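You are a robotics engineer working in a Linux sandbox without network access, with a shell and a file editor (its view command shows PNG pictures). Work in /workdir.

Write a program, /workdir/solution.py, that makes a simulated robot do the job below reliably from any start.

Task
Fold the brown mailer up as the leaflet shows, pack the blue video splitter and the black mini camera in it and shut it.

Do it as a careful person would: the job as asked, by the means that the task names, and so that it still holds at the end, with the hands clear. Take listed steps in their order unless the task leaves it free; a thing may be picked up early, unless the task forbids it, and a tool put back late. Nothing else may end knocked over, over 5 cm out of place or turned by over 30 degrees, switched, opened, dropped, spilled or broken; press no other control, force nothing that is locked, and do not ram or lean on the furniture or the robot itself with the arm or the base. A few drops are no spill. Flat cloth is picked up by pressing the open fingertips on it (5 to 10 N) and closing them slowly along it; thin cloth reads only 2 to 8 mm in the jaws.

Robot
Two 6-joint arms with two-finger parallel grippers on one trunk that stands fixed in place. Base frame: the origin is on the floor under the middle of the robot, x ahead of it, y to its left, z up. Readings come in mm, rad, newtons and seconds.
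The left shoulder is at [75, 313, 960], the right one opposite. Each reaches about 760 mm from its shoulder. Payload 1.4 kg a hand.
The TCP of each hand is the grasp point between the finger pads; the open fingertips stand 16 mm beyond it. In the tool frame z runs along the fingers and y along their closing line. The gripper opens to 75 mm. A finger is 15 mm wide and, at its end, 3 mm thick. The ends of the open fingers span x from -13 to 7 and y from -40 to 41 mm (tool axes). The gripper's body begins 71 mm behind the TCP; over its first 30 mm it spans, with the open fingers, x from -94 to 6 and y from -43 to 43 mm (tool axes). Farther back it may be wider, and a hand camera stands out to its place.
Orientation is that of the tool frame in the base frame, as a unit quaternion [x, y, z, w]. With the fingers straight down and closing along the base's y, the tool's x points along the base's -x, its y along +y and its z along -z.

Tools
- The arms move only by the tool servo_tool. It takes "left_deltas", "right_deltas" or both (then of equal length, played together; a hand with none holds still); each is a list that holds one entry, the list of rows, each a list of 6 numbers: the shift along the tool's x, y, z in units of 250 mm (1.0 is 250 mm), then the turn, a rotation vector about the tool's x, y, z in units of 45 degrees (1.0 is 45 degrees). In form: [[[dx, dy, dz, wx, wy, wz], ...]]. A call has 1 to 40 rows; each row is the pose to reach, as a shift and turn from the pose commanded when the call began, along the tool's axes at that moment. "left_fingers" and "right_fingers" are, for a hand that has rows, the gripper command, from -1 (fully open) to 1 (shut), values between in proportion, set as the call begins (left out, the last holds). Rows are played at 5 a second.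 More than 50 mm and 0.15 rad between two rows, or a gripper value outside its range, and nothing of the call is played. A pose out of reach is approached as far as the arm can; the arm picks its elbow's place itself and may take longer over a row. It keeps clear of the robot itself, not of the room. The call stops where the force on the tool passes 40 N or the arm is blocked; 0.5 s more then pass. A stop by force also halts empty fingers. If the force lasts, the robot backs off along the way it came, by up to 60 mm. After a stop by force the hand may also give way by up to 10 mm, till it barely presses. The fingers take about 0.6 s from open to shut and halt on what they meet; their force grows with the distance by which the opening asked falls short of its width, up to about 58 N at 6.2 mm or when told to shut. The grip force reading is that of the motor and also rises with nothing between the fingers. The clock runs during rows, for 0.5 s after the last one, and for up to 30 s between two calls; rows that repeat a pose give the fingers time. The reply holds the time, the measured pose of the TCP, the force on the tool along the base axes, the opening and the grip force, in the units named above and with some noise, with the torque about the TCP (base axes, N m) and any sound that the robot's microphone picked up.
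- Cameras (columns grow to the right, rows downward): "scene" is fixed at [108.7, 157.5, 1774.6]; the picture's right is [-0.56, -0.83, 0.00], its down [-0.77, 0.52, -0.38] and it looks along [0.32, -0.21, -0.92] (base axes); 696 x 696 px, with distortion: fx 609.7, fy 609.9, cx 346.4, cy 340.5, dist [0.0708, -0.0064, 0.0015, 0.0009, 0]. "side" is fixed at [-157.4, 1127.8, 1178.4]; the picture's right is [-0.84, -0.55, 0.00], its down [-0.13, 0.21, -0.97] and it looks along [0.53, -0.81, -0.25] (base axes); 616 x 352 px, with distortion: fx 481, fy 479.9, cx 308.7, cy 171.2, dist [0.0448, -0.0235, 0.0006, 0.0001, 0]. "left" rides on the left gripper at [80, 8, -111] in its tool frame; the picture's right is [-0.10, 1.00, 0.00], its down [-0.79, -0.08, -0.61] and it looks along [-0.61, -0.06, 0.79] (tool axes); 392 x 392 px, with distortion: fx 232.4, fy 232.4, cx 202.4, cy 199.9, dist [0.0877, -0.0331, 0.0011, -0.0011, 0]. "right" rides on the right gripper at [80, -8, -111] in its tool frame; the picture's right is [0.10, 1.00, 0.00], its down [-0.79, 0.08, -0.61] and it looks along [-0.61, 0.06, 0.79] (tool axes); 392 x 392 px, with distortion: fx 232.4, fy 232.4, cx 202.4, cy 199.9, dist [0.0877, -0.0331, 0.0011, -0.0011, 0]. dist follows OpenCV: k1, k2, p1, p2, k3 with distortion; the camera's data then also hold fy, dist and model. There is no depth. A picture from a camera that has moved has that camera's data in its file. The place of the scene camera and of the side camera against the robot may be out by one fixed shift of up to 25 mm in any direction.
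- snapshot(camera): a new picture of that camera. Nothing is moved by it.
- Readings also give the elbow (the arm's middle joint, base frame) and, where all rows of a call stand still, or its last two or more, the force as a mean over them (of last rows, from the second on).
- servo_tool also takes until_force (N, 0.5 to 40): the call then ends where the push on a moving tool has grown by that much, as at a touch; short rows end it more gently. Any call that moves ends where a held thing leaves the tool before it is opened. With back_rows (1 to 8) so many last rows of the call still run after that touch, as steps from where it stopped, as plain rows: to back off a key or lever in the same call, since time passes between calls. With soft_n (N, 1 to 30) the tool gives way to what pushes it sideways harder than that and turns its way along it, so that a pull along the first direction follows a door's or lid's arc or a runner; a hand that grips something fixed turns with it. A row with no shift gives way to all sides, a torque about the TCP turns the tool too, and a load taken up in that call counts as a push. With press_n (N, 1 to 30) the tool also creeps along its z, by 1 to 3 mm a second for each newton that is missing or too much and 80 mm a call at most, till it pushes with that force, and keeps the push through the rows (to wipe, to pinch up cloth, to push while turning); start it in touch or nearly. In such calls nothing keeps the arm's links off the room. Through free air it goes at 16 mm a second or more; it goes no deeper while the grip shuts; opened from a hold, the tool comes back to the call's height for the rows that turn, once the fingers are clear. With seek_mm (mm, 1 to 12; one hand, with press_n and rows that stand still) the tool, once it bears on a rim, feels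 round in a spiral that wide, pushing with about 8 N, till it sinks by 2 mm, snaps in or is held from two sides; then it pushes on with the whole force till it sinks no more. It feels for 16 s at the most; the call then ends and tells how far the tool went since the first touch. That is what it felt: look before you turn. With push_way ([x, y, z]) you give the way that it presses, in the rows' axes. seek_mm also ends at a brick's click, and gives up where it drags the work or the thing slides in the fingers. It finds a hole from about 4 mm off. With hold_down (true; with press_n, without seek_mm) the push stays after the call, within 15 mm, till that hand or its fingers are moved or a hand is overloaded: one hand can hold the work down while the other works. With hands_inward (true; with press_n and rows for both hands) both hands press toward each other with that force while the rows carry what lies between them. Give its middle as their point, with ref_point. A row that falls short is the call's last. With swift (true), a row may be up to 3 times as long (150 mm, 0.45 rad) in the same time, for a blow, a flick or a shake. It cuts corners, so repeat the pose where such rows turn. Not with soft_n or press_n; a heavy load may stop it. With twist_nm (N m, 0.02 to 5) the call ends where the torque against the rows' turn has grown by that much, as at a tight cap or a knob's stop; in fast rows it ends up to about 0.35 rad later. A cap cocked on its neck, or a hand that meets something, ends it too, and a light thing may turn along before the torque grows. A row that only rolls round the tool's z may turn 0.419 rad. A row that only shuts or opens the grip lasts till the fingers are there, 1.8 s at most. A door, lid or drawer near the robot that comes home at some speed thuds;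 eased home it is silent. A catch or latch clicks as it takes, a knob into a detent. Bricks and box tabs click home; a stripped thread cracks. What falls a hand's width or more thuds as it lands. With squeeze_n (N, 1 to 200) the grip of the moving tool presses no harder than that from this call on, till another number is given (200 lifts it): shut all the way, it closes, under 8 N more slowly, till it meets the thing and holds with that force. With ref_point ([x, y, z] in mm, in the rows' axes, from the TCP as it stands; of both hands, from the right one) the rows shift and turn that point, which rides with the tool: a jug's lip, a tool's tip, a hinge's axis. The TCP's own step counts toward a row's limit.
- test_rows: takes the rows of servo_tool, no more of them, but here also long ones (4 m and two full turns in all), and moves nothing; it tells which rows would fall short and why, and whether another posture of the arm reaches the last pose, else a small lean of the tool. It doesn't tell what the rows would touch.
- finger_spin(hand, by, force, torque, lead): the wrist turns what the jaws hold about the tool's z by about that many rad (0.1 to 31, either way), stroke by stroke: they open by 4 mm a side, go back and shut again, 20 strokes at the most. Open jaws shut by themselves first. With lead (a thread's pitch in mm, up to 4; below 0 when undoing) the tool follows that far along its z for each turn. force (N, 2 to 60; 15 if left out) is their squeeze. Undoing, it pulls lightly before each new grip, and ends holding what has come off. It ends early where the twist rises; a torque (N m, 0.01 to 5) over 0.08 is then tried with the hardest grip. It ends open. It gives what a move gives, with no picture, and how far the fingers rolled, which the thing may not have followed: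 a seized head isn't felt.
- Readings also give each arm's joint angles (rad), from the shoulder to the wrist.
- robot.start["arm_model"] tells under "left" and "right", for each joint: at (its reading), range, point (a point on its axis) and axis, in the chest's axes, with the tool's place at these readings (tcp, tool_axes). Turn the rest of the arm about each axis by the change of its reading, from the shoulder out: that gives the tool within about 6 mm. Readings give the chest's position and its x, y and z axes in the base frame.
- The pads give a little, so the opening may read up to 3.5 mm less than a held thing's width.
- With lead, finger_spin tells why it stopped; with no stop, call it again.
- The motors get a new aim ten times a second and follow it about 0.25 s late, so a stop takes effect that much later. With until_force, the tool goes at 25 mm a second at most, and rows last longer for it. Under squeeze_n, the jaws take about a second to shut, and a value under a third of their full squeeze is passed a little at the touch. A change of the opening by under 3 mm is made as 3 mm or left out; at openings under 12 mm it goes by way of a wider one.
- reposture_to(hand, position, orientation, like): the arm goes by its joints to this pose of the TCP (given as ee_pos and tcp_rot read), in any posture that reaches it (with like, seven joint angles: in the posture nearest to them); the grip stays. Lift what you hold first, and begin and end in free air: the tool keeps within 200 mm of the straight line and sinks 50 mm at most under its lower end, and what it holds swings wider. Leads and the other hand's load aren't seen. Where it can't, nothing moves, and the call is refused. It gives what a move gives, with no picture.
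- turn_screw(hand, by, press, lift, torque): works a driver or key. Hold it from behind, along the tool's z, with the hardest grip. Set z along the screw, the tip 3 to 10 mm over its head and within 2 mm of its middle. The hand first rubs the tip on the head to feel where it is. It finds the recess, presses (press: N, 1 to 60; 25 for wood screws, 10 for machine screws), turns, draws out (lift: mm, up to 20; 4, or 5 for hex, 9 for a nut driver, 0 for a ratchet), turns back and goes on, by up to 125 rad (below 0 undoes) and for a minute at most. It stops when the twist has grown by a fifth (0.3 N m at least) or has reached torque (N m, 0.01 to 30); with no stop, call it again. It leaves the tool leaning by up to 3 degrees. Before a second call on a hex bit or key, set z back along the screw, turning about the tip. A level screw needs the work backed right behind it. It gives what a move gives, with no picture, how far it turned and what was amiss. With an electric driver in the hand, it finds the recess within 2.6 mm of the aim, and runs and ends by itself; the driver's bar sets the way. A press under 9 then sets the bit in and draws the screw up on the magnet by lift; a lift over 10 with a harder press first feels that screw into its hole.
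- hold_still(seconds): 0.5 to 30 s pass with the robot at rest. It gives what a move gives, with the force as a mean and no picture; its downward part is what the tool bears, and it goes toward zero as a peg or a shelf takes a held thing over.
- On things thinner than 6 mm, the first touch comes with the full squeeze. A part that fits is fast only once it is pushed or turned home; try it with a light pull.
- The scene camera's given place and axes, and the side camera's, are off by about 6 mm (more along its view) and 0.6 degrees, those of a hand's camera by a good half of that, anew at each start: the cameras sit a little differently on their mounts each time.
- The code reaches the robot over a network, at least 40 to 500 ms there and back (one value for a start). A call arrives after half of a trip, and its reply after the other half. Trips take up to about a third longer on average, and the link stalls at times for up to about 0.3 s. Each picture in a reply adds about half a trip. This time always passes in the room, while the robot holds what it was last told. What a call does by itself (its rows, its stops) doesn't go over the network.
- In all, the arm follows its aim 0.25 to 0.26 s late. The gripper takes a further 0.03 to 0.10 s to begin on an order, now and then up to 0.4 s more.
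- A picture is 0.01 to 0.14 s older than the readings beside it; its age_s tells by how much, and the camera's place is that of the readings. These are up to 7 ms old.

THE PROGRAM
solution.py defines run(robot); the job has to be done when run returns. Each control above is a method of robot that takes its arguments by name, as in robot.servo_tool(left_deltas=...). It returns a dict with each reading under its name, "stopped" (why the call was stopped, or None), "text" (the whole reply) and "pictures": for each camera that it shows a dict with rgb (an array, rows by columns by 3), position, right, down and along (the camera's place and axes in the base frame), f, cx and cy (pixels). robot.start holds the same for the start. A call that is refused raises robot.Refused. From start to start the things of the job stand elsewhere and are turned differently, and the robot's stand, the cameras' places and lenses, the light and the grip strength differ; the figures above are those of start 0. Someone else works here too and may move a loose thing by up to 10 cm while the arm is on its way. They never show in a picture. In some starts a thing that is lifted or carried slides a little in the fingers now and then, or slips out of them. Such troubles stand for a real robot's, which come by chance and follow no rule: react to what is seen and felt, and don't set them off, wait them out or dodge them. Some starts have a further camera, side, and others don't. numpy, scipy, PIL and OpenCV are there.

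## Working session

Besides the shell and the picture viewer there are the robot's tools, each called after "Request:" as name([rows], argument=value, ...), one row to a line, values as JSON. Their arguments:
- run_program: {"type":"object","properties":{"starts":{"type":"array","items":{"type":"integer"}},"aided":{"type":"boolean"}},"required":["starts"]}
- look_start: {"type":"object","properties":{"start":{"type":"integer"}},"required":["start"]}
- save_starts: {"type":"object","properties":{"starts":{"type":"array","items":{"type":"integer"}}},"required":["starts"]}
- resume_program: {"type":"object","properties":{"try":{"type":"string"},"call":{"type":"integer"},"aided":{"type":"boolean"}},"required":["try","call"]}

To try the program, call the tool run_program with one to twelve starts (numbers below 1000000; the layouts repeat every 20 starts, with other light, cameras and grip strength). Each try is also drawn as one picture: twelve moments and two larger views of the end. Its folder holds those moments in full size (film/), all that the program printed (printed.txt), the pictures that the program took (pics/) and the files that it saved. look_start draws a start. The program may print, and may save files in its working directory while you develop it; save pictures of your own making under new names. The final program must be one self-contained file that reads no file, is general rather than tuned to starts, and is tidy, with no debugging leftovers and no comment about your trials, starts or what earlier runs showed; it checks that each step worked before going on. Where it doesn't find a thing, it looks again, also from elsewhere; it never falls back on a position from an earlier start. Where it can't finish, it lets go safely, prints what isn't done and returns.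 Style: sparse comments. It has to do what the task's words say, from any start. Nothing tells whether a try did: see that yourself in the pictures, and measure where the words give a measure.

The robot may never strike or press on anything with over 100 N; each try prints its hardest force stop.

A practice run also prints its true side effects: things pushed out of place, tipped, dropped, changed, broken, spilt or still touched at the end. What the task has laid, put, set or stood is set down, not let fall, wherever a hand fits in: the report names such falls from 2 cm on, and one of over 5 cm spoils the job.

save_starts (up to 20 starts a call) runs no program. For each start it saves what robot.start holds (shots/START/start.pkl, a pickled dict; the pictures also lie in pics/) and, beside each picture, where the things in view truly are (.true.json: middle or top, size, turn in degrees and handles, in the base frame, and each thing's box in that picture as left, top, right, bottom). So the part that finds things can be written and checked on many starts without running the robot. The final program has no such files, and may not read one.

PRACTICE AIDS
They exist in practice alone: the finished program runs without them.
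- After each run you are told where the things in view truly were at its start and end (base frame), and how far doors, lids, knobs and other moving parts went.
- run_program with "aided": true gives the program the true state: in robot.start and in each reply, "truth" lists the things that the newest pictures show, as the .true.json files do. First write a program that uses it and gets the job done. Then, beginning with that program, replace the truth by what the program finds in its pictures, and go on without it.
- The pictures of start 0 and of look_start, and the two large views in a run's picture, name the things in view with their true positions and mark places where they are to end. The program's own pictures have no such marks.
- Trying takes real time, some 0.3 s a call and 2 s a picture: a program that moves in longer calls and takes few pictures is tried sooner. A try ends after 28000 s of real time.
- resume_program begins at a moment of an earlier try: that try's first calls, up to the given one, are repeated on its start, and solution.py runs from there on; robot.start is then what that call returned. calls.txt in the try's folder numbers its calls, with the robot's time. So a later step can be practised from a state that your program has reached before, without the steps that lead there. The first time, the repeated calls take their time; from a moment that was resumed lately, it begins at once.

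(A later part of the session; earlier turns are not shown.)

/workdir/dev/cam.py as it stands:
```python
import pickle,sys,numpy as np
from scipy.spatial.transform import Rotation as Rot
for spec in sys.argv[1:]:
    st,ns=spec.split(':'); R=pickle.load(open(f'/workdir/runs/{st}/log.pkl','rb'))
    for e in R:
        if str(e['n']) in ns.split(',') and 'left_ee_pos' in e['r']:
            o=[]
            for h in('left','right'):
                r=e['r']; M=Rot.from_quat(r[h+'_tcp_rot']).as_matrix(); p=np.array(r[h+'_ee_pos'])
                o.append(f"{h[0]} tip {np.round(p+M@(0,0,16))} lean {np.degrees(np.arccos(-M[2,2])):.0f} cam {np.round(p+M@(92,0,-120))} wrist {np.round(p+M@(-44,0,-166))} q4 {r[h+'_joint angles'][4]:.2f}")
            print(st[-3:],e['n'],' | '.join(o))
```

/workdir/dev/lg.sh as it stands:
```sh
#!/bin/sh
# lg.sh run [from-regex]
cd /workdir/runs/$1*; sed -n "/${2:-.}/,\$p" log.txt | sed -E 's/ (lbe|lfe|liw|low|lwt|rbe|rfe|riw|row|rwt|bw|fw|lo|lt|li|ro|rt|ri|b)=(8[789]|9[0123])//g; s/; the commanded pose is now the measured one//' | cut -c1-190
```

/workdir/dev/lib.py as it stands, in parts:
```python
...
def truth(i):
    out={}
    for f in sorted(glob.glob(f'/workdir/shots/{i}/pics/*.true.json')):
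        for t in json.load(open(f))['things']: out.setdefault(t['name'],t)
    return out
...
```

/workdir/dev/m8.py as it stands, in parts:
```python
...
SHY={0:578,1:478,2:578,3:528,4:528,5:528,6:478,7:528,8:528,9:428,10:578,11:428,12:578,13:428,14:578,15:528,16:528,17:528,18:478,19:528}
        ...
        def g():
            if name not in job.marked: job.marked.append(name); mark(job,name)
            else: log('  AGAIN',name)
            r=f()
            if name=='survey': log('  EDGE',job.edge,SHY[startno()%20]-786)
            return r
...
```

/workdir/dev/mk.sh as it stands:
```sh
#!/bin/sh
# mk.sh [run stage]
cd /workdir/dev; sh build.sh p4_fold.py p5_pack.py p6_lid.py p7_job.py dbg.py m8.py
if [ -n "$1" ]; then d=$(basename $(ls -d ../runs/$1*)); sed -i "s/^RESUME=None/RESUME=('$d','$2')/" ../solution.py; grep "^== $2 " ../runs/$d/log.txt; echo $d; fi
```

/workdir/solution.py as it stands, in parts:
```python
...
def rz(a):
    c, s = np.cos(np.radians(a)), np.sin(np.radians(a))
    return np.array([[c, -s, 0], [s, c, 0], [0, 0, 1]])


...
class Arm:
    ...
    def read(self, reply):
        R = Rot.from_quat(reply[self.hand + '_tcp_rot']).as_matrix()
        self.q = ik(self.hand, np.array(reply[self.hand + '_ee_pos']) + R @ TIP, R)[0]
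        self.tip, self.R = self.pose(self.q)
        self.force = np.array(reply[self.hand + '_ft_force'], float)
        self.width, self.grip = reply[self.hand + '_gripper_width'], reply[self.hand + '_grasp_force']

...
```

```bash
cd /workdir/dev && sh lg.sh 030_start156 "== wings" | head -50; python3 cam.py 030_start156:220,221,222,223,224
```

```text
== wings call 202 wall 1272
route:10 #203 380s L -174,62,186 e0,-1,0 F2,-5,-1 w50/0 l=-0 liw=94 lwt=85 @378,57,-94
  see left OK 274 291 pose 375.1,60.5,-93.7 moved -1.9,2.6,-0.5 f=89
crease_win:5 #205 382s L -133,61,143 e-0,0,1 F-1,4,1 w50/0 l=-0 liw=94 lwt=85 @378,57,-94
crease_win:6 #206 384s L -133,61,142 e-0,0,1 F-1,3,0 w2/54 l=-0 liw=94 lwt=85 @378,57,-94
route:10 #207 387s R 174,59,184 e1,-1,-1 F1,-1,-0 w50/0 l=-0 liw=94 lwt=85 @378,57,-94
  see right OK 317 330 pose 375.0,61.3,-93.4 moved -0.1,0.8,0.3 f=89
crease_win:5 #209 389s R 132,57,140 e-1,-2,-2 F0,0,1 w50/0 l=-0 liw=94 lwt=85 @378,57,-94
crease_win:6 #210 392s R 132,58,137 e-1,-1,-4 F0,1,1 w2/54 l=-0 liw=94 lwt=85 @378,57,-94
crease_win:7 #211 394s L -117,30,143 e0,-1,1 F-1,2,1 w2/53 | R 118,27,140 e0,-3,-2 F0,1,-2 w2/54 l=-0 liw=94 llw=55 lwt=85 rlw=54 @375,56,-94 tilt 1
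crease_win:9 #212 397s L -87,24,144 e2,-1,2 F-3,-1,1 w2/54 l=-0 liw=94 llw=103 lwt=85 rlw=54 @376,56,-95 tilt 1
crease_win:10 #213 400s L -118,32,142 e-1,1,1 F0,-3,1 w2/54 l=-0 liw=94 llw=56 lwt=85 rlw=54 @376,57,-95
crease_win:9 #214 402s R 90,23,139 e1,-2,-3 F4,-1,-1 w2/54 l=-0 liw=94 llw=56 lwt=85 rlw=102 @377,57,-95
crease_win:10 #215 405s R 118,28,139 e1,-2,-3 F-3,1,-1 w2/54 l=-0 liw=94 llw=56 lwt=85 rlw=54 @377,58,-95
crease_win:11 #216 406s L -119,32,142 e-1,1,1 F-0,-1,1 w18/0 | R 119,29,141 e1,-1,-1 F-1,2,-1 w18/0 l=-0 liw=94 llw=52 lwt=85 rlw=52 @377,58,-95
crease_win:12 #217 407s L -144,1,191 e-0,1,4 F2,1,-2 w18/0 | R 145,1,186 e1,0,-1 F-2,-1,0 w18/0 liw=94 llw=52 lwt=85 rlw=52 @377,58,-95
  see left OK 367 392 pose 376.6,61.0,-94.5 moved 1.5,-0.3,-1.1 f=90 lw=50 rw=50
  see left OK 405 446 pose 376.7,61.0,-94.4 moved 0.1,-0.0,0.0 f=90 lw=57 lt=86 rfe=94 rw=50
  MEASURE left left wing 57 true 52 lead 9.0
  see right OK 377 412 pose 375.5,60.3,-94.9 moved -1.2,-0.8,-0.5 f=90 lw=57 lt=86 rfe=94 rw=50
  see right OK 388 419 pose 375.8,60.8,-94.8 moved 0.3,0.6,0.1 f=90 lw=56 lt=85 li=94 rfe=94 rw=55
  MEASURE right right wing 55 true 52 lead 13.7
== flap call 219 wall 1398
route:10 #220 411s R 106,-56,101 e1,-1,-1 F3,0,0 w45/0 l=-0 llw=52 lwt=85 rlw=52 @377,58,-95
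  see right OK 219 236 pose 372.9,61.5,-94.7 moved -2.9,0.6,0.2 f=90 lw=56 lt=85 li=94 rfe=94 rw=55
   TEXT ["right hand out of reach, approached as far as the arm can: row 2 (row 2: the arm would meet the robot's body; short by 7.0 mm and 0.0 rad)"]
crease_fla:4 #222 412s R 108,-42,89 e3,-34,39 F2,-1,1 w45/0 l=-0 llw=52 lwt=85 rlw=52 @377,58,-95
   TEXT ["right hand out of reach, approached as far as the arm can: row 1 (row 1: the arm would meet the robot's body; short by 26.0 mm and 0.0 rad)"]
crease_fla:5 #223 414s R 109,-42,87 e4,-34,37 F2,-0,1 w0/42 l=-0 llw=52 lwt=85 rlw=52 @377,58,-95
   TEXT ["right hand out of reach, approached as far as the arm can: row 1 (row 1: the arm would meet the robot's body; short by 29.0 mm and 0.0 rad)"]
crease_fla:5 #224 415s R 109,-42,87 e4,-34,37 F0,-1,0 w40/0 l=-0 llw=52 lwt=85 rlw=52 @377,58,-95
  UPSET ('left', 'right')
back_off:5 #225 417s L -145,0,192 e0,-0,-0 F0,-1,-1 w30/0 | R 108,-42,87 e-0,-0,-0 F2,-0,0 w48/0 l=-0 llw=52 lwt=85 rlw=52 @377,58,-95
back_off:6 #226 418s L -157,-16,217 e-0,0,3 F2,-0,-1 w30/0 | R 108,-66,106 e-0,-3,-4 F0,0,-1 w48/0 l=-0 llw=52 lwt=85 rlw=52 @377,58,-95
back_off:7 #227 419s L -158,-15,236 e-0,1,2 F1,1,-1 w30/0 | R 110,-65,137 e1,-3,-3 F-1,0,-1 w48/0 l=-0 llw=52 lwt=85 rlw=52 @377,58,-95
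  AGAIN flap
route:10 #228 421s R 109,-57,98 e4,-2,-4 F-1,-1,1 w45/0 l=-0 llw=52 lwt=85 rlw=52 @377,58,-95
  see right OK 210 233 pose 374.1,61.3,-94.9 moved 1.2,-0.2,-0.2 f=89 lw=56 lt=85 li=94 rfe=94 rw=54
   TEXT ["right hand out of reach, approached as far as the arm can: row 2 (row 2: the arm would meet the robot's body; short by 8.0 mm and 0.0 rad)"]
crease_fla:4 #230 422s R 107,-45,87 e2,-37,37 F4,-2,-1 w45/0 l=-0 llw=52 lwt=85 rlw=52 @377,58,-95
   TEXT ["right hand out of reach, approached as far as the arm can: row 1 (row 1: the arm would meet the robot's body; short by 28.0 mm and 0.0 rad)"]
crease_fla:5 #231 424s R 107,-46,87 e2,-38,37 F2,-0,1 w0/39 l=-0 llw=52 lwt=85 rlw=52 @377,58,-95
   TEXT ["right hand out of reach, approached as far as the arm can: row 1 (row 1: the arm would meet the robot's body; short by 29.0 mm and 0.0 rad)"]
crease_fla:5 #232 425s R 108,-45,87 e3,-37,37 F1,-1,0 w40/0 l=-0 llw=52 lwt=85 rlw=52 @377,58,-95
  UPSET ('left', 'right')
back_off:5 #233 427s L -158,-17,236 e-0,-0,-0 F2,-1,0 w38/0 | R 107,-45,87 e-0,-0,-0 F2,-1,0 w48/0 l=-0 llw=52 lwt=85 rlw=52 @377,58,-95
back_off:6 #234 428s L -172,-32,260 e-2,1,1 F1,1,-3 w38/0 | R 106,-67,108 e-2,-2,-1 F-0,1,-1 w48/0 l=-0 llw=52 lwt=85 rlw=52 @377,58,-95
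back_off:7 #235 429s L -172,-32,276 e-2,1,-3 F1,-1,-2 w38/0 | R 107,-67,139 e-0,-2,-1 F1,1,-2 w48/0 l=-0 llw=52 lwt=85 rlw=52 @377,58,-95
  AGAIN flap
route:10 #236 431s R 105,-54,100 e0,1,-2 F0,-1,1 w45/0 l=-0 llw=52 lwt=85 rlw=52 @377,58,-95
156 220 l tip [387. 200. 936.] lean 44 cam [268. 309. 970.] wrist [ 317.  265. 1097.] q4 0.41 | r tip [315. -41. 844.] lean 43 cam [155. -24. 881.] wrist [ 223.  -32. 1007.] q4 0.36
156 222 l tip [387. 200. 936.] lean 44 cam [268. 309. 970.] wrist [ 317.  265. 1097.] q4 0.41 | r tip [326. -44. 832.] lean 43 cam [167. -27. 868.] wrist [234. -34. 995.] q4 0.28
156 223 l tip [387. 200. 936.] lean 44 cam [268. 309. 970.] wrist [ 317.  265. 1097.] q4 0.41 | r tip [325. -45. 831.] lean 43 cam [166. -27. 867.] wrist [234. -34. 994.] q4 0.28
156 224 l tip [387. 200. 936.] lean 44 cam [268. 309. 970.] wrist [ 317.  265. 1097.] q4 0.41 | r tip [325. -44. 831.] lean 43 cam [166. -27. 867.] wrist [234. -33. 994.] q4 0.28
```

```bash
cd /workdir/dev && sh lg.sh 030_start177 "== sides" | head -40; sh lg.sh 030_start62 "== sides" | tail -22 | head -12; python3 cam.py 030_start177:141,142,143,144 030_start62:133,134
```

```text
== sides call 129 wall 887
side_wall:4 #130 258s L -216,-22,99 e-1,0,-1 F1,-3,-1 w60/0 fw=83 low=15 row=16 @374,59,-89
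  see left OK 250 272 pose 375.8,62.8,-87.8 moved -5.5,7.0,1.4 f=84 lo=16 ro=14
  see left OK 249 270 pose 375.6,63.0,-87.9 moved -0.2,0.2,-0.0 f=84 lo=16 ro=14
  MEASURE left left outer 16 true 15 lead 22.9
lift:7 #132 261s L -228,-11,28 e-2,1,-2 F0,-0,1 w60/0 fw=83 low=15 row=16 @374,59,-89
lift:8 #133 266s L -124,-14,121 e4,-2,-1 F-2,1,-1 w60/0 liw=7 low=61 lwt=8 row=16 @374,59,-89
lift:10 #134 268s L -160,-13,144 e0,1,2 F-0,2,-1 w60/0 fw=83 row=16 @374,59,-89
  see left OK 281 304 pose 374.9,61.1,-87.8 moved -0.7,-1.9,0.0 f=84 lo=26 rfe=94 ro=14
  see left OK 280 307 pose 374.9,61.1,-87.8 moved -0.0,-0.0,-0.0 f=84 lo=25 rfe=94 ro=14
  MEASURE left left outer 25 true nan lead 45.4
side_wall:15 #136 274s L -105,-12,125 e3,0,-1 F-3,-3,-1 w0/40 liw=6 lwt=7 row=16 @374,59,-88
side_wall:18 #137 276s L -77,-8,100 e5,4,2 F-2,-1,2 w0/40 l=-1 liw=13 lwt=35 row=16 @374,59,-88
side_wall:19 #138 277s L -95,-9,99 e13,3,4 F2,2,2 w60/0 liw=11 lwt=48 row=16 @373,58,-88
side_wall:20 #139 279s L -97,-14,35 e3,-2,-3 F-1,-0,4 w60/0 fw=84 liw=47 row=16 @373,58,-88
side_wall:22 #140 281s L -97,26,29 e4,-8,-4 F-1,-2,2 w42/0 fw=84 liw=54 rbe=84 rfe=84 row=16 @386,65,-95
side_wall:23 #141 283s L -104,31,31 e1,-3,-0 F-1,-3,2 w9/52 liw=112 lwt=68 rbe=85 rfe=84 row=16 @391,59,-95
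side_wall:24 #142 284s L -104,31,31 e1,-3,-0 F-1,-1,3 w10/8 liw=112 lwt=68 rbe=85 rfe=84 row=16 @391,59,-95
side_wall:27 #143 287s L -107,23,9 e-2,-11,-9 F-1,1,16 w10/6 liw=105 lwt=76 rbe=85 rfe=84 row=16 @391,59,-95
   TEXT ["left hand out of reach, approached as far as the arm can: row 1 (row 1: the arm would meet the robot's body; short by 16.0 mm and 0.052 rad)"]
side_wall:27 #144 288s L -107,22,8 e-2,-12,-8 F1,2,17 w10/6 liw=104 lwt=76 rbe=85 rfe=84 row=16 @391,59,-95
   TEXT ["left hand out of reach, approached as far as the arm can: row 1 (row 1: the arm would meet the robot's body; short by 37.0 mm and 0.122 rad)"]
side_wall:28 #145 289s L -107,22,8 e-0,0,-4 F1,2,18 w10/6 liw=104 lwt=76 rbe=85 rfe=84 row=16 @391,59,-95
side_wall:29 #146 290s L -103,18,4 e2,-16,-28 F6,1,7 w30/0 fw=83 liw=103 lwt=76 rbe=85 rfe=84 row=16 @391,59,-95
   TEXT ["left hand out of reach, approached as far as the arm can: row 1 (row 1: the arm would meet the robot's body; short by 4.0 mm and 0.0 rad)"]
side_wall:30 #147 291s L -108,1,2 e-3,9,-48 F4,5,5 w30/0 fw=83 liw=103 lwt=76 rfe=84 row=15 @383,63,-92
side_wall:4 #148 294s L -240,-55,88 e-25,-33,-12 F0,-4,1 w60/0 fw=83 l=-1 lwt=74 row=15 @372,58,-86
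  see left OK 146 161 pose 371.1,61.4,-85.6 moved -3.8,0.3,2.2 f=86 rfe=94 ro=14
  see left OK 106 156 pose 370.9,62.3,-86.0 moved -0.1,0.9,-0.3 f=87 lo=55 rfe=94 ro=14
  MEASURE left left outer 55 true 90 lead 39.6
side_wall:15 #150 299s L -95,-8,153 e13,4,27 F-2,-1,-1 w0/38 fw=83 liw=105 lwt=74 row=15 @372,58,-86
side_wall:18 #151 301s L -60,-4,127 e22,8,29 F-1,-2,-0 w0/38 l=-1 liw=105 lwt=74 row=15 @372,58,-86
side_wall:19 #152 302s L -87,-3,124 e21,9,29 F1,2,0 w60/0 liw=105 lwt=74 row=15 @372,58,-86
side_wall:20 #153 304s L -93,-10,56 e7,2,18 F-0,-1,1 w60/0 liw=105 lwt=74 row=15 @372,58,-86
side_wall:22 #154 306s L -92,41,56 e9,7,23 F-0,-0,3 w42/0 liw=105 lwt=74 row=15 @372,58,-86
side_wall:23 #155 308s L -101,44,55 e4,10,24 F1,0,1 w9/52 liw=106 lwt=74 row=15 @372,58,-86
side_wall:24 #156 309s L -101,44,55 e4,10,24 F-1,1,1 w9/9 liw=105 lwt=74 row=15 @372,58,-86
   TEXT ['heard: click, click']
side_wall:27 #157 312s L -101,32,29 e4,-2,11 F0,4,7 w10/5 liw=100 lwt=80 row=15 @372,58,-86
side_wall:28 #158 314s L -98,27,44 e3,-5,11 F2,3,-8 w11/6 liw=99 lwt=80 rbe=96 rfe=97 row=15 @368,57,-83 tilt 3
side_wall:22 #126 240s L -91,24,28 e10,-10,-5 F1,-1,3 w43/1 liw=45 lwt=98 row=16 @384,107,-85
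side_wall:23 #127 242s L -104,31,30 e1,-3,-1 F-0,-0,2 w8/54 liw=112 lwt=68 row=16 @387,105,-87
side_wall:24 #128 243s L -104,32,30 e1,-2,-1 F1,-2,2 w9/9 liw=112 lwt=68 row=16 @387,105,-87
   TEXT ['heard: click, click']
side_wall:27 #129 246s L -107,23,13 e-2,-11,-5 F-1,-2,24 w10/4 row=16 @387,105,-87
side_wall:28 #130 247s L -103,26,20 e4,3,3 F-1,3,-1 w10/4 row=16 @386,106,-86
side_wall:29 #131 248s L -105,34,34 e-0,-0,2 F0,-1,-1 w30/0 row=16 @386,106,-86
side_wall:30 #132 250s L -104,-11,49 e1,-3,-1 F1,-0,-2 w30/0 row=16 @386,106,-86
side_walls:2 #133 251s L -104,-13,48 e1,-5,-2 F-0,1,-0 w9/54 row=16 @386,105,-86
   TEXT ["left hand out of reach, approached as far as the arm can: row 2 (row 2: the arm would meet the robot's body; short by 7.0 mm and 0.017 rad)"]
side_walls:3 #134 253s L -105,-14,47 e-0,-6,-3 F1,2,5 w9/54 row=15 @386,105,-86
   TEXT ['stopped in row 2 (right hand): the force on the tool passed its limit at 40 N (the readings are from after the stop); the commanded pose is now the me']
177 141 l tip [401. 163. 772.] lean 46 cam [239. 165. 800.] wrist [300. 166. 930.] q4 -0.51 | r tip [409. -54. 762.] lean 45 cam [248. -51. 792.] wrist [311. -54. 921.] q4 -0.23
177 142 l tip [401. 163. 772.] lean 46 cam [239. 165. 800.] wrist [299. 166. 930.] q4 -0.51 | r tip [409. -54. 762.] lean 45 cam [248. -51. 792.] wrist [311. -54. 921.] q4 -0.23
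177 143 l tip [392. 165. 750.] lean 44 cam [232. 167. 785.] wrist [298. 168. 912.] q4 -0.55 | r tip [410. -54. 762.] lean 46 cam [248. -51. 792.] wrist [311. -54. 921.] q4 -0.23
177 144 l tip [391. 165. 750.] lean 44 cam [231. 167. 784.] wrist [297. 168. 912.] q4 -0.55 | r tip [410. -54. 762.] lean 46 cam [248. -51. 792.] wrist [311. -54. 921.] q4 -0.23
t62 133 l tip [362. 210. 783.] lean 39 cam [205. 195. 830.] wrist [281. 204. 952.] q4 -0.27 | r tip [407.  19. 775.] lean 52 cam [244.  13. 786.] wrist [292.   1. 921.] q4 -0.30
t62 134 l tip [361. 211. 782.] lean 39 cam [204. 196. 830.] wrist [280. 204. 951.] q4 -0.27 | r tip [408.  19. 775.] lean 52 cam [244.  13. 786.] wrist [292.   1. 921.] q4 -0.30
```

```bash
cd /workdir/dev && for s in 20 41 62 84 131 156 177; do n=$(grep -E "^rock:9" ../runs/030_start$s/log.txt | sed -E 's/.*#([0-9]+) .*/\1/' | tr '\n' ' '); l=""; for k in $n; do l="$l,$((k-1)),$k"; done; python3 cam.py 030_start$s:${l#,} | sed -E 's/wrist \[[^]]*\] q4 [-0-9.]+//g; s/tip \[[^]]*\]//g' | tr '\n' ';'; echo; done; sh lg.sh 030_start41 "rock:9" | head -24
```

```text
t20 65 l  lean 32 cam [260. 197. 839.]  | r  lean 40 cam [259. -15. 813.] ;t20 66 l  lean 72 cam [260. 198. 767.]  | r  lean 79 cam [274. -16. 746.] ;t20 120 l  lean 38 cam [255. 201. 819.]  | r  lean 49 cam [250. -10. 787.] ;t20 121 l  lean 53 cam [222. 207. 796.]  | r  lean 61 cam [218.  16. 906.] ;t20 122 l  lean 38 cam [255. 202. 818.]  | r  lean 49 cam [251. -12. 786.] ;t20 123 l  lean 51 cam [221. 152. 935.]  | r  lean 59 cam [220.   7. 777.] ;
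t41 53 l  lean 41 cam [261. 124. 809.]  | r  lean 49 cam [258. -74. 806.] ;t41 54 l  lean 73 cam [274. 124. 756.]  | r  lean 81 cam [275. -71. 759.] ;
t62 53 l  lean 29 cam [266. 204. 842.]  | r  lean 32 cam [265.   8. 848.] ;t62 54 l  lean 69 cam [264. 207. 764.]  | r  lean 72 cam [265.  11. 777.] ;t62 108 l  lean 37 cam [251. 204. 814.]  | r  lean 52 cam [246.  10. 793.] ;t62 109 l  lean 50 cam [213. 207. 802.]  | r  lean 57 cam [206.  36. 902.] ;t62 110 l  lean 36 cam [252. 204. 814.]  | r  lean 52 cam [247.   9. 793.] ;t62 111 l  lean 52 cam [218. 160. 931.]  | r  lean 65 cam [211.  22. 793.] ;
t84 72 l  lean 29 cam [261. 177. 838.]  | r  lean 30 cam [263. -35. 839.] ;t84 73 l  lean 67 cam [256. 183. 766.]  | r  lean 69 cam [259. -36. 768.] ;t84 134 l  lean 39 cam [260. 179. 813.]  | r  lean 48 cam [257. -33. 792.] ;t84 135 l  lean 52 cam [230. 174. 791.]  | r  lean 59 cam [225.  -7. 910.] ;t84 136 l  lean 39 cam [257. 177. 812.]  | r  lean 48 cam [261. -38. 790.] ;t84 137 l  lean 54 cam [230. 135. 931.]  | r  lean 59 cam [228. -20. 781.] ;
131 69 l  lean 35 cam [269. 168. 841.]  | r  lean 30 cam [273. -42. 834.] ;131 70 l  lean 75 cam [268. 168. 775.]  | r  lean 69 cam [272. -44. 760.] ;131 124 l  lean 42 cam [265. 168. 825.]  | r  lean 48 cam [261. -41. 789.] ;131 125 l  lean 60 cam [243. 178. 804.]  | r  lean 60 cam [230. -12. 911.] ;131 126 l  lean 43 cam [265. 165. 821.]  | r  lean 50 cam [268. -47. 785.] ;131 127 l  lean 51 cam [226. 116. 931.]  | r  lean 59 cam [231. -24. 775.] ;
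156 65 l  lean 33 cam [265. 155. 842.]  | r  lean 37 cam [264. -49. 824.] ;156 66 l  lean 73 cam [269. 154. 768.]  | r  lean 77 cam [275. -48. 755.] ;156 120 l  lean 40 cam [254. 150. 818.]  | r  lean 48 cam [252. -51. 795.] ;156 121 l  lean 54 cam [217. 154. 801.]  | r  lean 59 cam [217. -22. 913.] ;156 122 l  lean 40 cam [253. 150. 817.]  | r  lean 48 cam [252. -56. 796.] ;156 123 l  lean 52 cam [219. 102. 931.]  | r  lean 60 cam [224. -40. 786.] ;
177 67 l  lean 33 cam [263. 159. 841.]  | r  lean 36 cam [265. -46. 826.] ;177 68 l  lean 73 cam [265. 162. 767.]  | r  lean 75 cam [275. -45. 753.] ;177 122 l  lean 39 cam [244. 158. 814.]  | r  lean 45 cam [247. -52. 796.] ;177 123 l  lean 52 cam [205. 162. 803.]  | r  lean 56 cam [212. -18. 913.] ;177 124 l  lean 38 cam [243. 158. 815.]  | r  lean 45 cam [247. -51. 796.] ;177 125 l  lean 52 cam [208. 113. 929.]  | r  lean 57 cam [212. -39. 788.] ;
rock:9 #54 96s L -108,35,67 e0,0,0 F-1,0,-2 w2/51 | R 102,35,74 e0,0,0 F0,-1,2 w2/51 @420,29,-88 tilt 25
  UPSET ('left', 'right')
back_off:5 #55 98s L -109,34,65 e-1,-1,-2 F0,-1,-1 w30/0 | R 102,36,74 e0,0,-0 F-1,-0,2 w30/0 bw=34 @411,29,-88
back_off:6 #56 99s L -107,4,72 e1,-2,-3 F-0,2,-3 w30/0 | R 104,5,74 e2,-1,-7 F-1,2,-3 w30/0 bw=34 fw=6 @411,29,-88
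back_off:7 #57 101s L -104,6,139 e4,-1,-1 F-1,-0,-2 w30/0 | R 102,6,138 e0,0,-2 F0,-0,-2 w30/0 bw=34 fw=6 @411,29,-88
  AGAIN square
take:2 #58 104s L -105,2,59 e-0,-1,-5 F-0,-2,1 w45/0 bw=34 fw=6 @411,29,-88
  see left OK 124 173 pose 397.9,28.8,-90.0 moved 5.9,7.7,-0.0 lbe=94
take:4 #60 106s L -106,24,27 e-1,-2,-1 F-1,-3,2 w45/0 bw=34 fw=6 @411,29,-88
take:5 #61 107s L -105,25,26 e-0,-0,-2 F-2,-2,1 w0/32 bw=34 fw=6 @411,29,-88
take:5 #62 109s L -104,26,27 e1,0,-1 F0,-2,1 w40/0 bw=34 fw=6 @411,29,-88
  UPSET ('left',)
back_off:5 #63 111s L -104,25,26 e-0,-2,-0 F-0,-1,0 w48/0 bw=34 fw=6 @411,29,-88
back_off:6 #64 112s L -104,8,52 e0,-3,-0 F1,3,-1 w48/0 bw=34 fw=6 @411,29,-88
back_off:7 #65 114s L -103,9,139 e1,-2,-1 F-2,-1,-1 w48/0 fw=6 @411,29,-88
take:2 #66 115s L -105,1,63 e0,-3,-1 F-0,-2,1 w45/0 bw=34 fw=6 @411,29,-88
  see left OK 107 142 pose 399.6,30.4,-89.6 moved 1.7,1.6,0.5 lbe=94
take:4 #68 117s L -105,26,28 e-0,0,-1 F-0,-3,1 w45/0 bw=34 fw=6 @411,29,-88
take:5 #69 119s L -104,28,28 e1,2,-0 F0,-2,1 w0/33 bw=34 fw=6 @411,29,-88
take:5 #70 121s L -104,28,28 e1,2,-0 F-0,-2,1 w40/0 bw=34 fw=6 @411,29,-88
  UPSET ('left',)
back_off:5 #71 122s L -103,28,28 e0,-0,0 F-0,-1,0 w48/0 bw=34 fw=6 @411,29,-88
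back_off:6 #72 123s L -103,11,54 e1,-1,0 F1,2,-1 w48/0 bw=34 fw=6 @411,29,-88
back_off:7 #73 125s L -103,12,141 e0,-1,1 F0,-0,-1 w48/0 fw=6 @411,29,-88
```

```bash
cd /workdir/dev && sh mk.sh && mkdir -p /tmp/dry_start0 && cd /tmp/dry_start0 && cat > /tmp/clr.py <<'E'
import sys; sys.path.insert(0,'/workdir/dev')
from lib import load,truth
exec(open('/workdir/solution.py').read())
flat=[k for k,n in enumerate(NAMES) if n not in('lid','flap','left wing','right wing','back','left back ear','right back ear')]
P=PLACE[np.isin(OWNER,flat)][:,:2]
for i in range(20):
    T=truth(i); g=lambda n:[t for t in T.values() if t['name']==n][0]
    m=g('brown mailer'); s=g('blue video splitter'); edge=SHY[i]-800
    y=max(np.interp(edge,(-372,-222),(-15,100)),edge+322)
    S=np.array([(a,b) for a in np.linspace(-57,57,12) for b in np.linspace(-22,22,5)])
    o=[]
    for flip in (0,90):
      Q=S@rz(s['yaw']+flip)[:2,:2].T+s['centre'][:2]
      o.append([round(np.linalg.norm((P@rz(-90)[:2,:2].T+(x,y))[:,None]-Q,axis=2).min()) for x in (392,402,412,422)])
    print(i,'mailer',np.round(m['centre'][:2]),m['yaw'],'y',round(y),'split',np.round(s['centre'][:2]),s['yaw'],s['size'],o[0])
E
python3 /tmp/clr.py
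```

```text
0 mailer [388.  78.] -107.0 y 100 split [ 634. -148.] 117.0 [113.0, 44.0, 20.0] [141, 131, 122, 112]
1 mailer [391.  34.] -120.0 y 23 split [ 596. -238.] -26.0 [113.0, 44.0, 20.0] [90, 80, 70, 60]
2 mailer [278. 110.] -84.0 y 100 split [ 457. -160.] -155.0 [113.0, 44.0, 20.0] [2, 1, 2, 2]
3 mailer [355.  16.] -100.0 y 62 split [ 595. -207.] -154.0 [113.0, 44.0, 20.0] [92, 83, 73, 64]
4 mailer [441.  12.] -61.0 y 62 split [ 674. -166.] 27.0 [113.0, 44.0, 20.0] [167, 157, 147, 137]
5 mailer [359.  89.] -111.0 y 62 split [ 594. -208.] 28.0 [113.0, 44.0, 20.0] [92, 83, 74, 65]
6 mailer [325.  32.] -86.0 y 23 split [ 462. -241.] 16.0 [113.0, 44.0, 20.0] [2, 2, 2, 0]
7 mailer [297.  14.] -108.0 y 62 split [ 528. -193.] 146.0 [113.0, 44.0, 20.0] [22, 12, 2, 1]
8 mailer [315.  52.] -102.0 y 62 split [ 575. -218.] 172.0 [113.0, 44.0, 20.0] [75, 66, 56, 46]
9 mailer [308. -63.] -76.0 y -15 split [ 556. -280.] -16.0 [113.0, 44.0, 20.0] [54, 44, 35, 25]
10 mailer [321.  24.] -92.0 y 100 split [ 498. -166.] -2.0 [113.0, 44.0, 20.0] [4, 4, 4, 3]
11 mailer [290. -87.] -80.0 y -15 split [ 498. -282.] -8.0 [113.0, 44.0, 20.0] [1, 0, 0, 1]
12 mailer [329.  77.] -100.0 y 100 split [ 557. -145.] 21.0 [113.0, 44.0, 20.0] [50, 40, 30, 20]
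13 mailer [376.   4.] -97.0 y -15 split [ 643. -294.] -82.0 [113.0, 44.0, 20.0] [167, 157, 147, 137]
14 mailer [342.   9.] -75.0 y 100 split [ 620. -124.] 54.0 [113.0, 44.0, 20.0] [123, 113, 103, 93]
15 mailer [331. 102.] -71.0 y 62 split [ 534. -201.] -43.0 [113.0, 44.0, 20.0] [31, 21, 11, 2]
16 mailer [378.  26.] -106.0 y 62 split [ 544. -216.] -139.0 [113.0, 44.0, 20.0] [65, 59, 52, 46]
17 mailer [376.   7.] -82.0 y 62 split [ 632. -157.] -105.0 [113.0, 44.0, 20.0] [151, 142, 132, 122]
18 mailer [365.   9.] -107.0 y 23 split [ 589. -233.] -14.0 [113.0, 44.0, 20.0] [84, 74, 65, 55]
19 mailer [388.  49.] -106.0 y 62 split [ 599. -200.] 143.0 [113.0, 44.0, 20.0] [94, 84, 74, 64]
```

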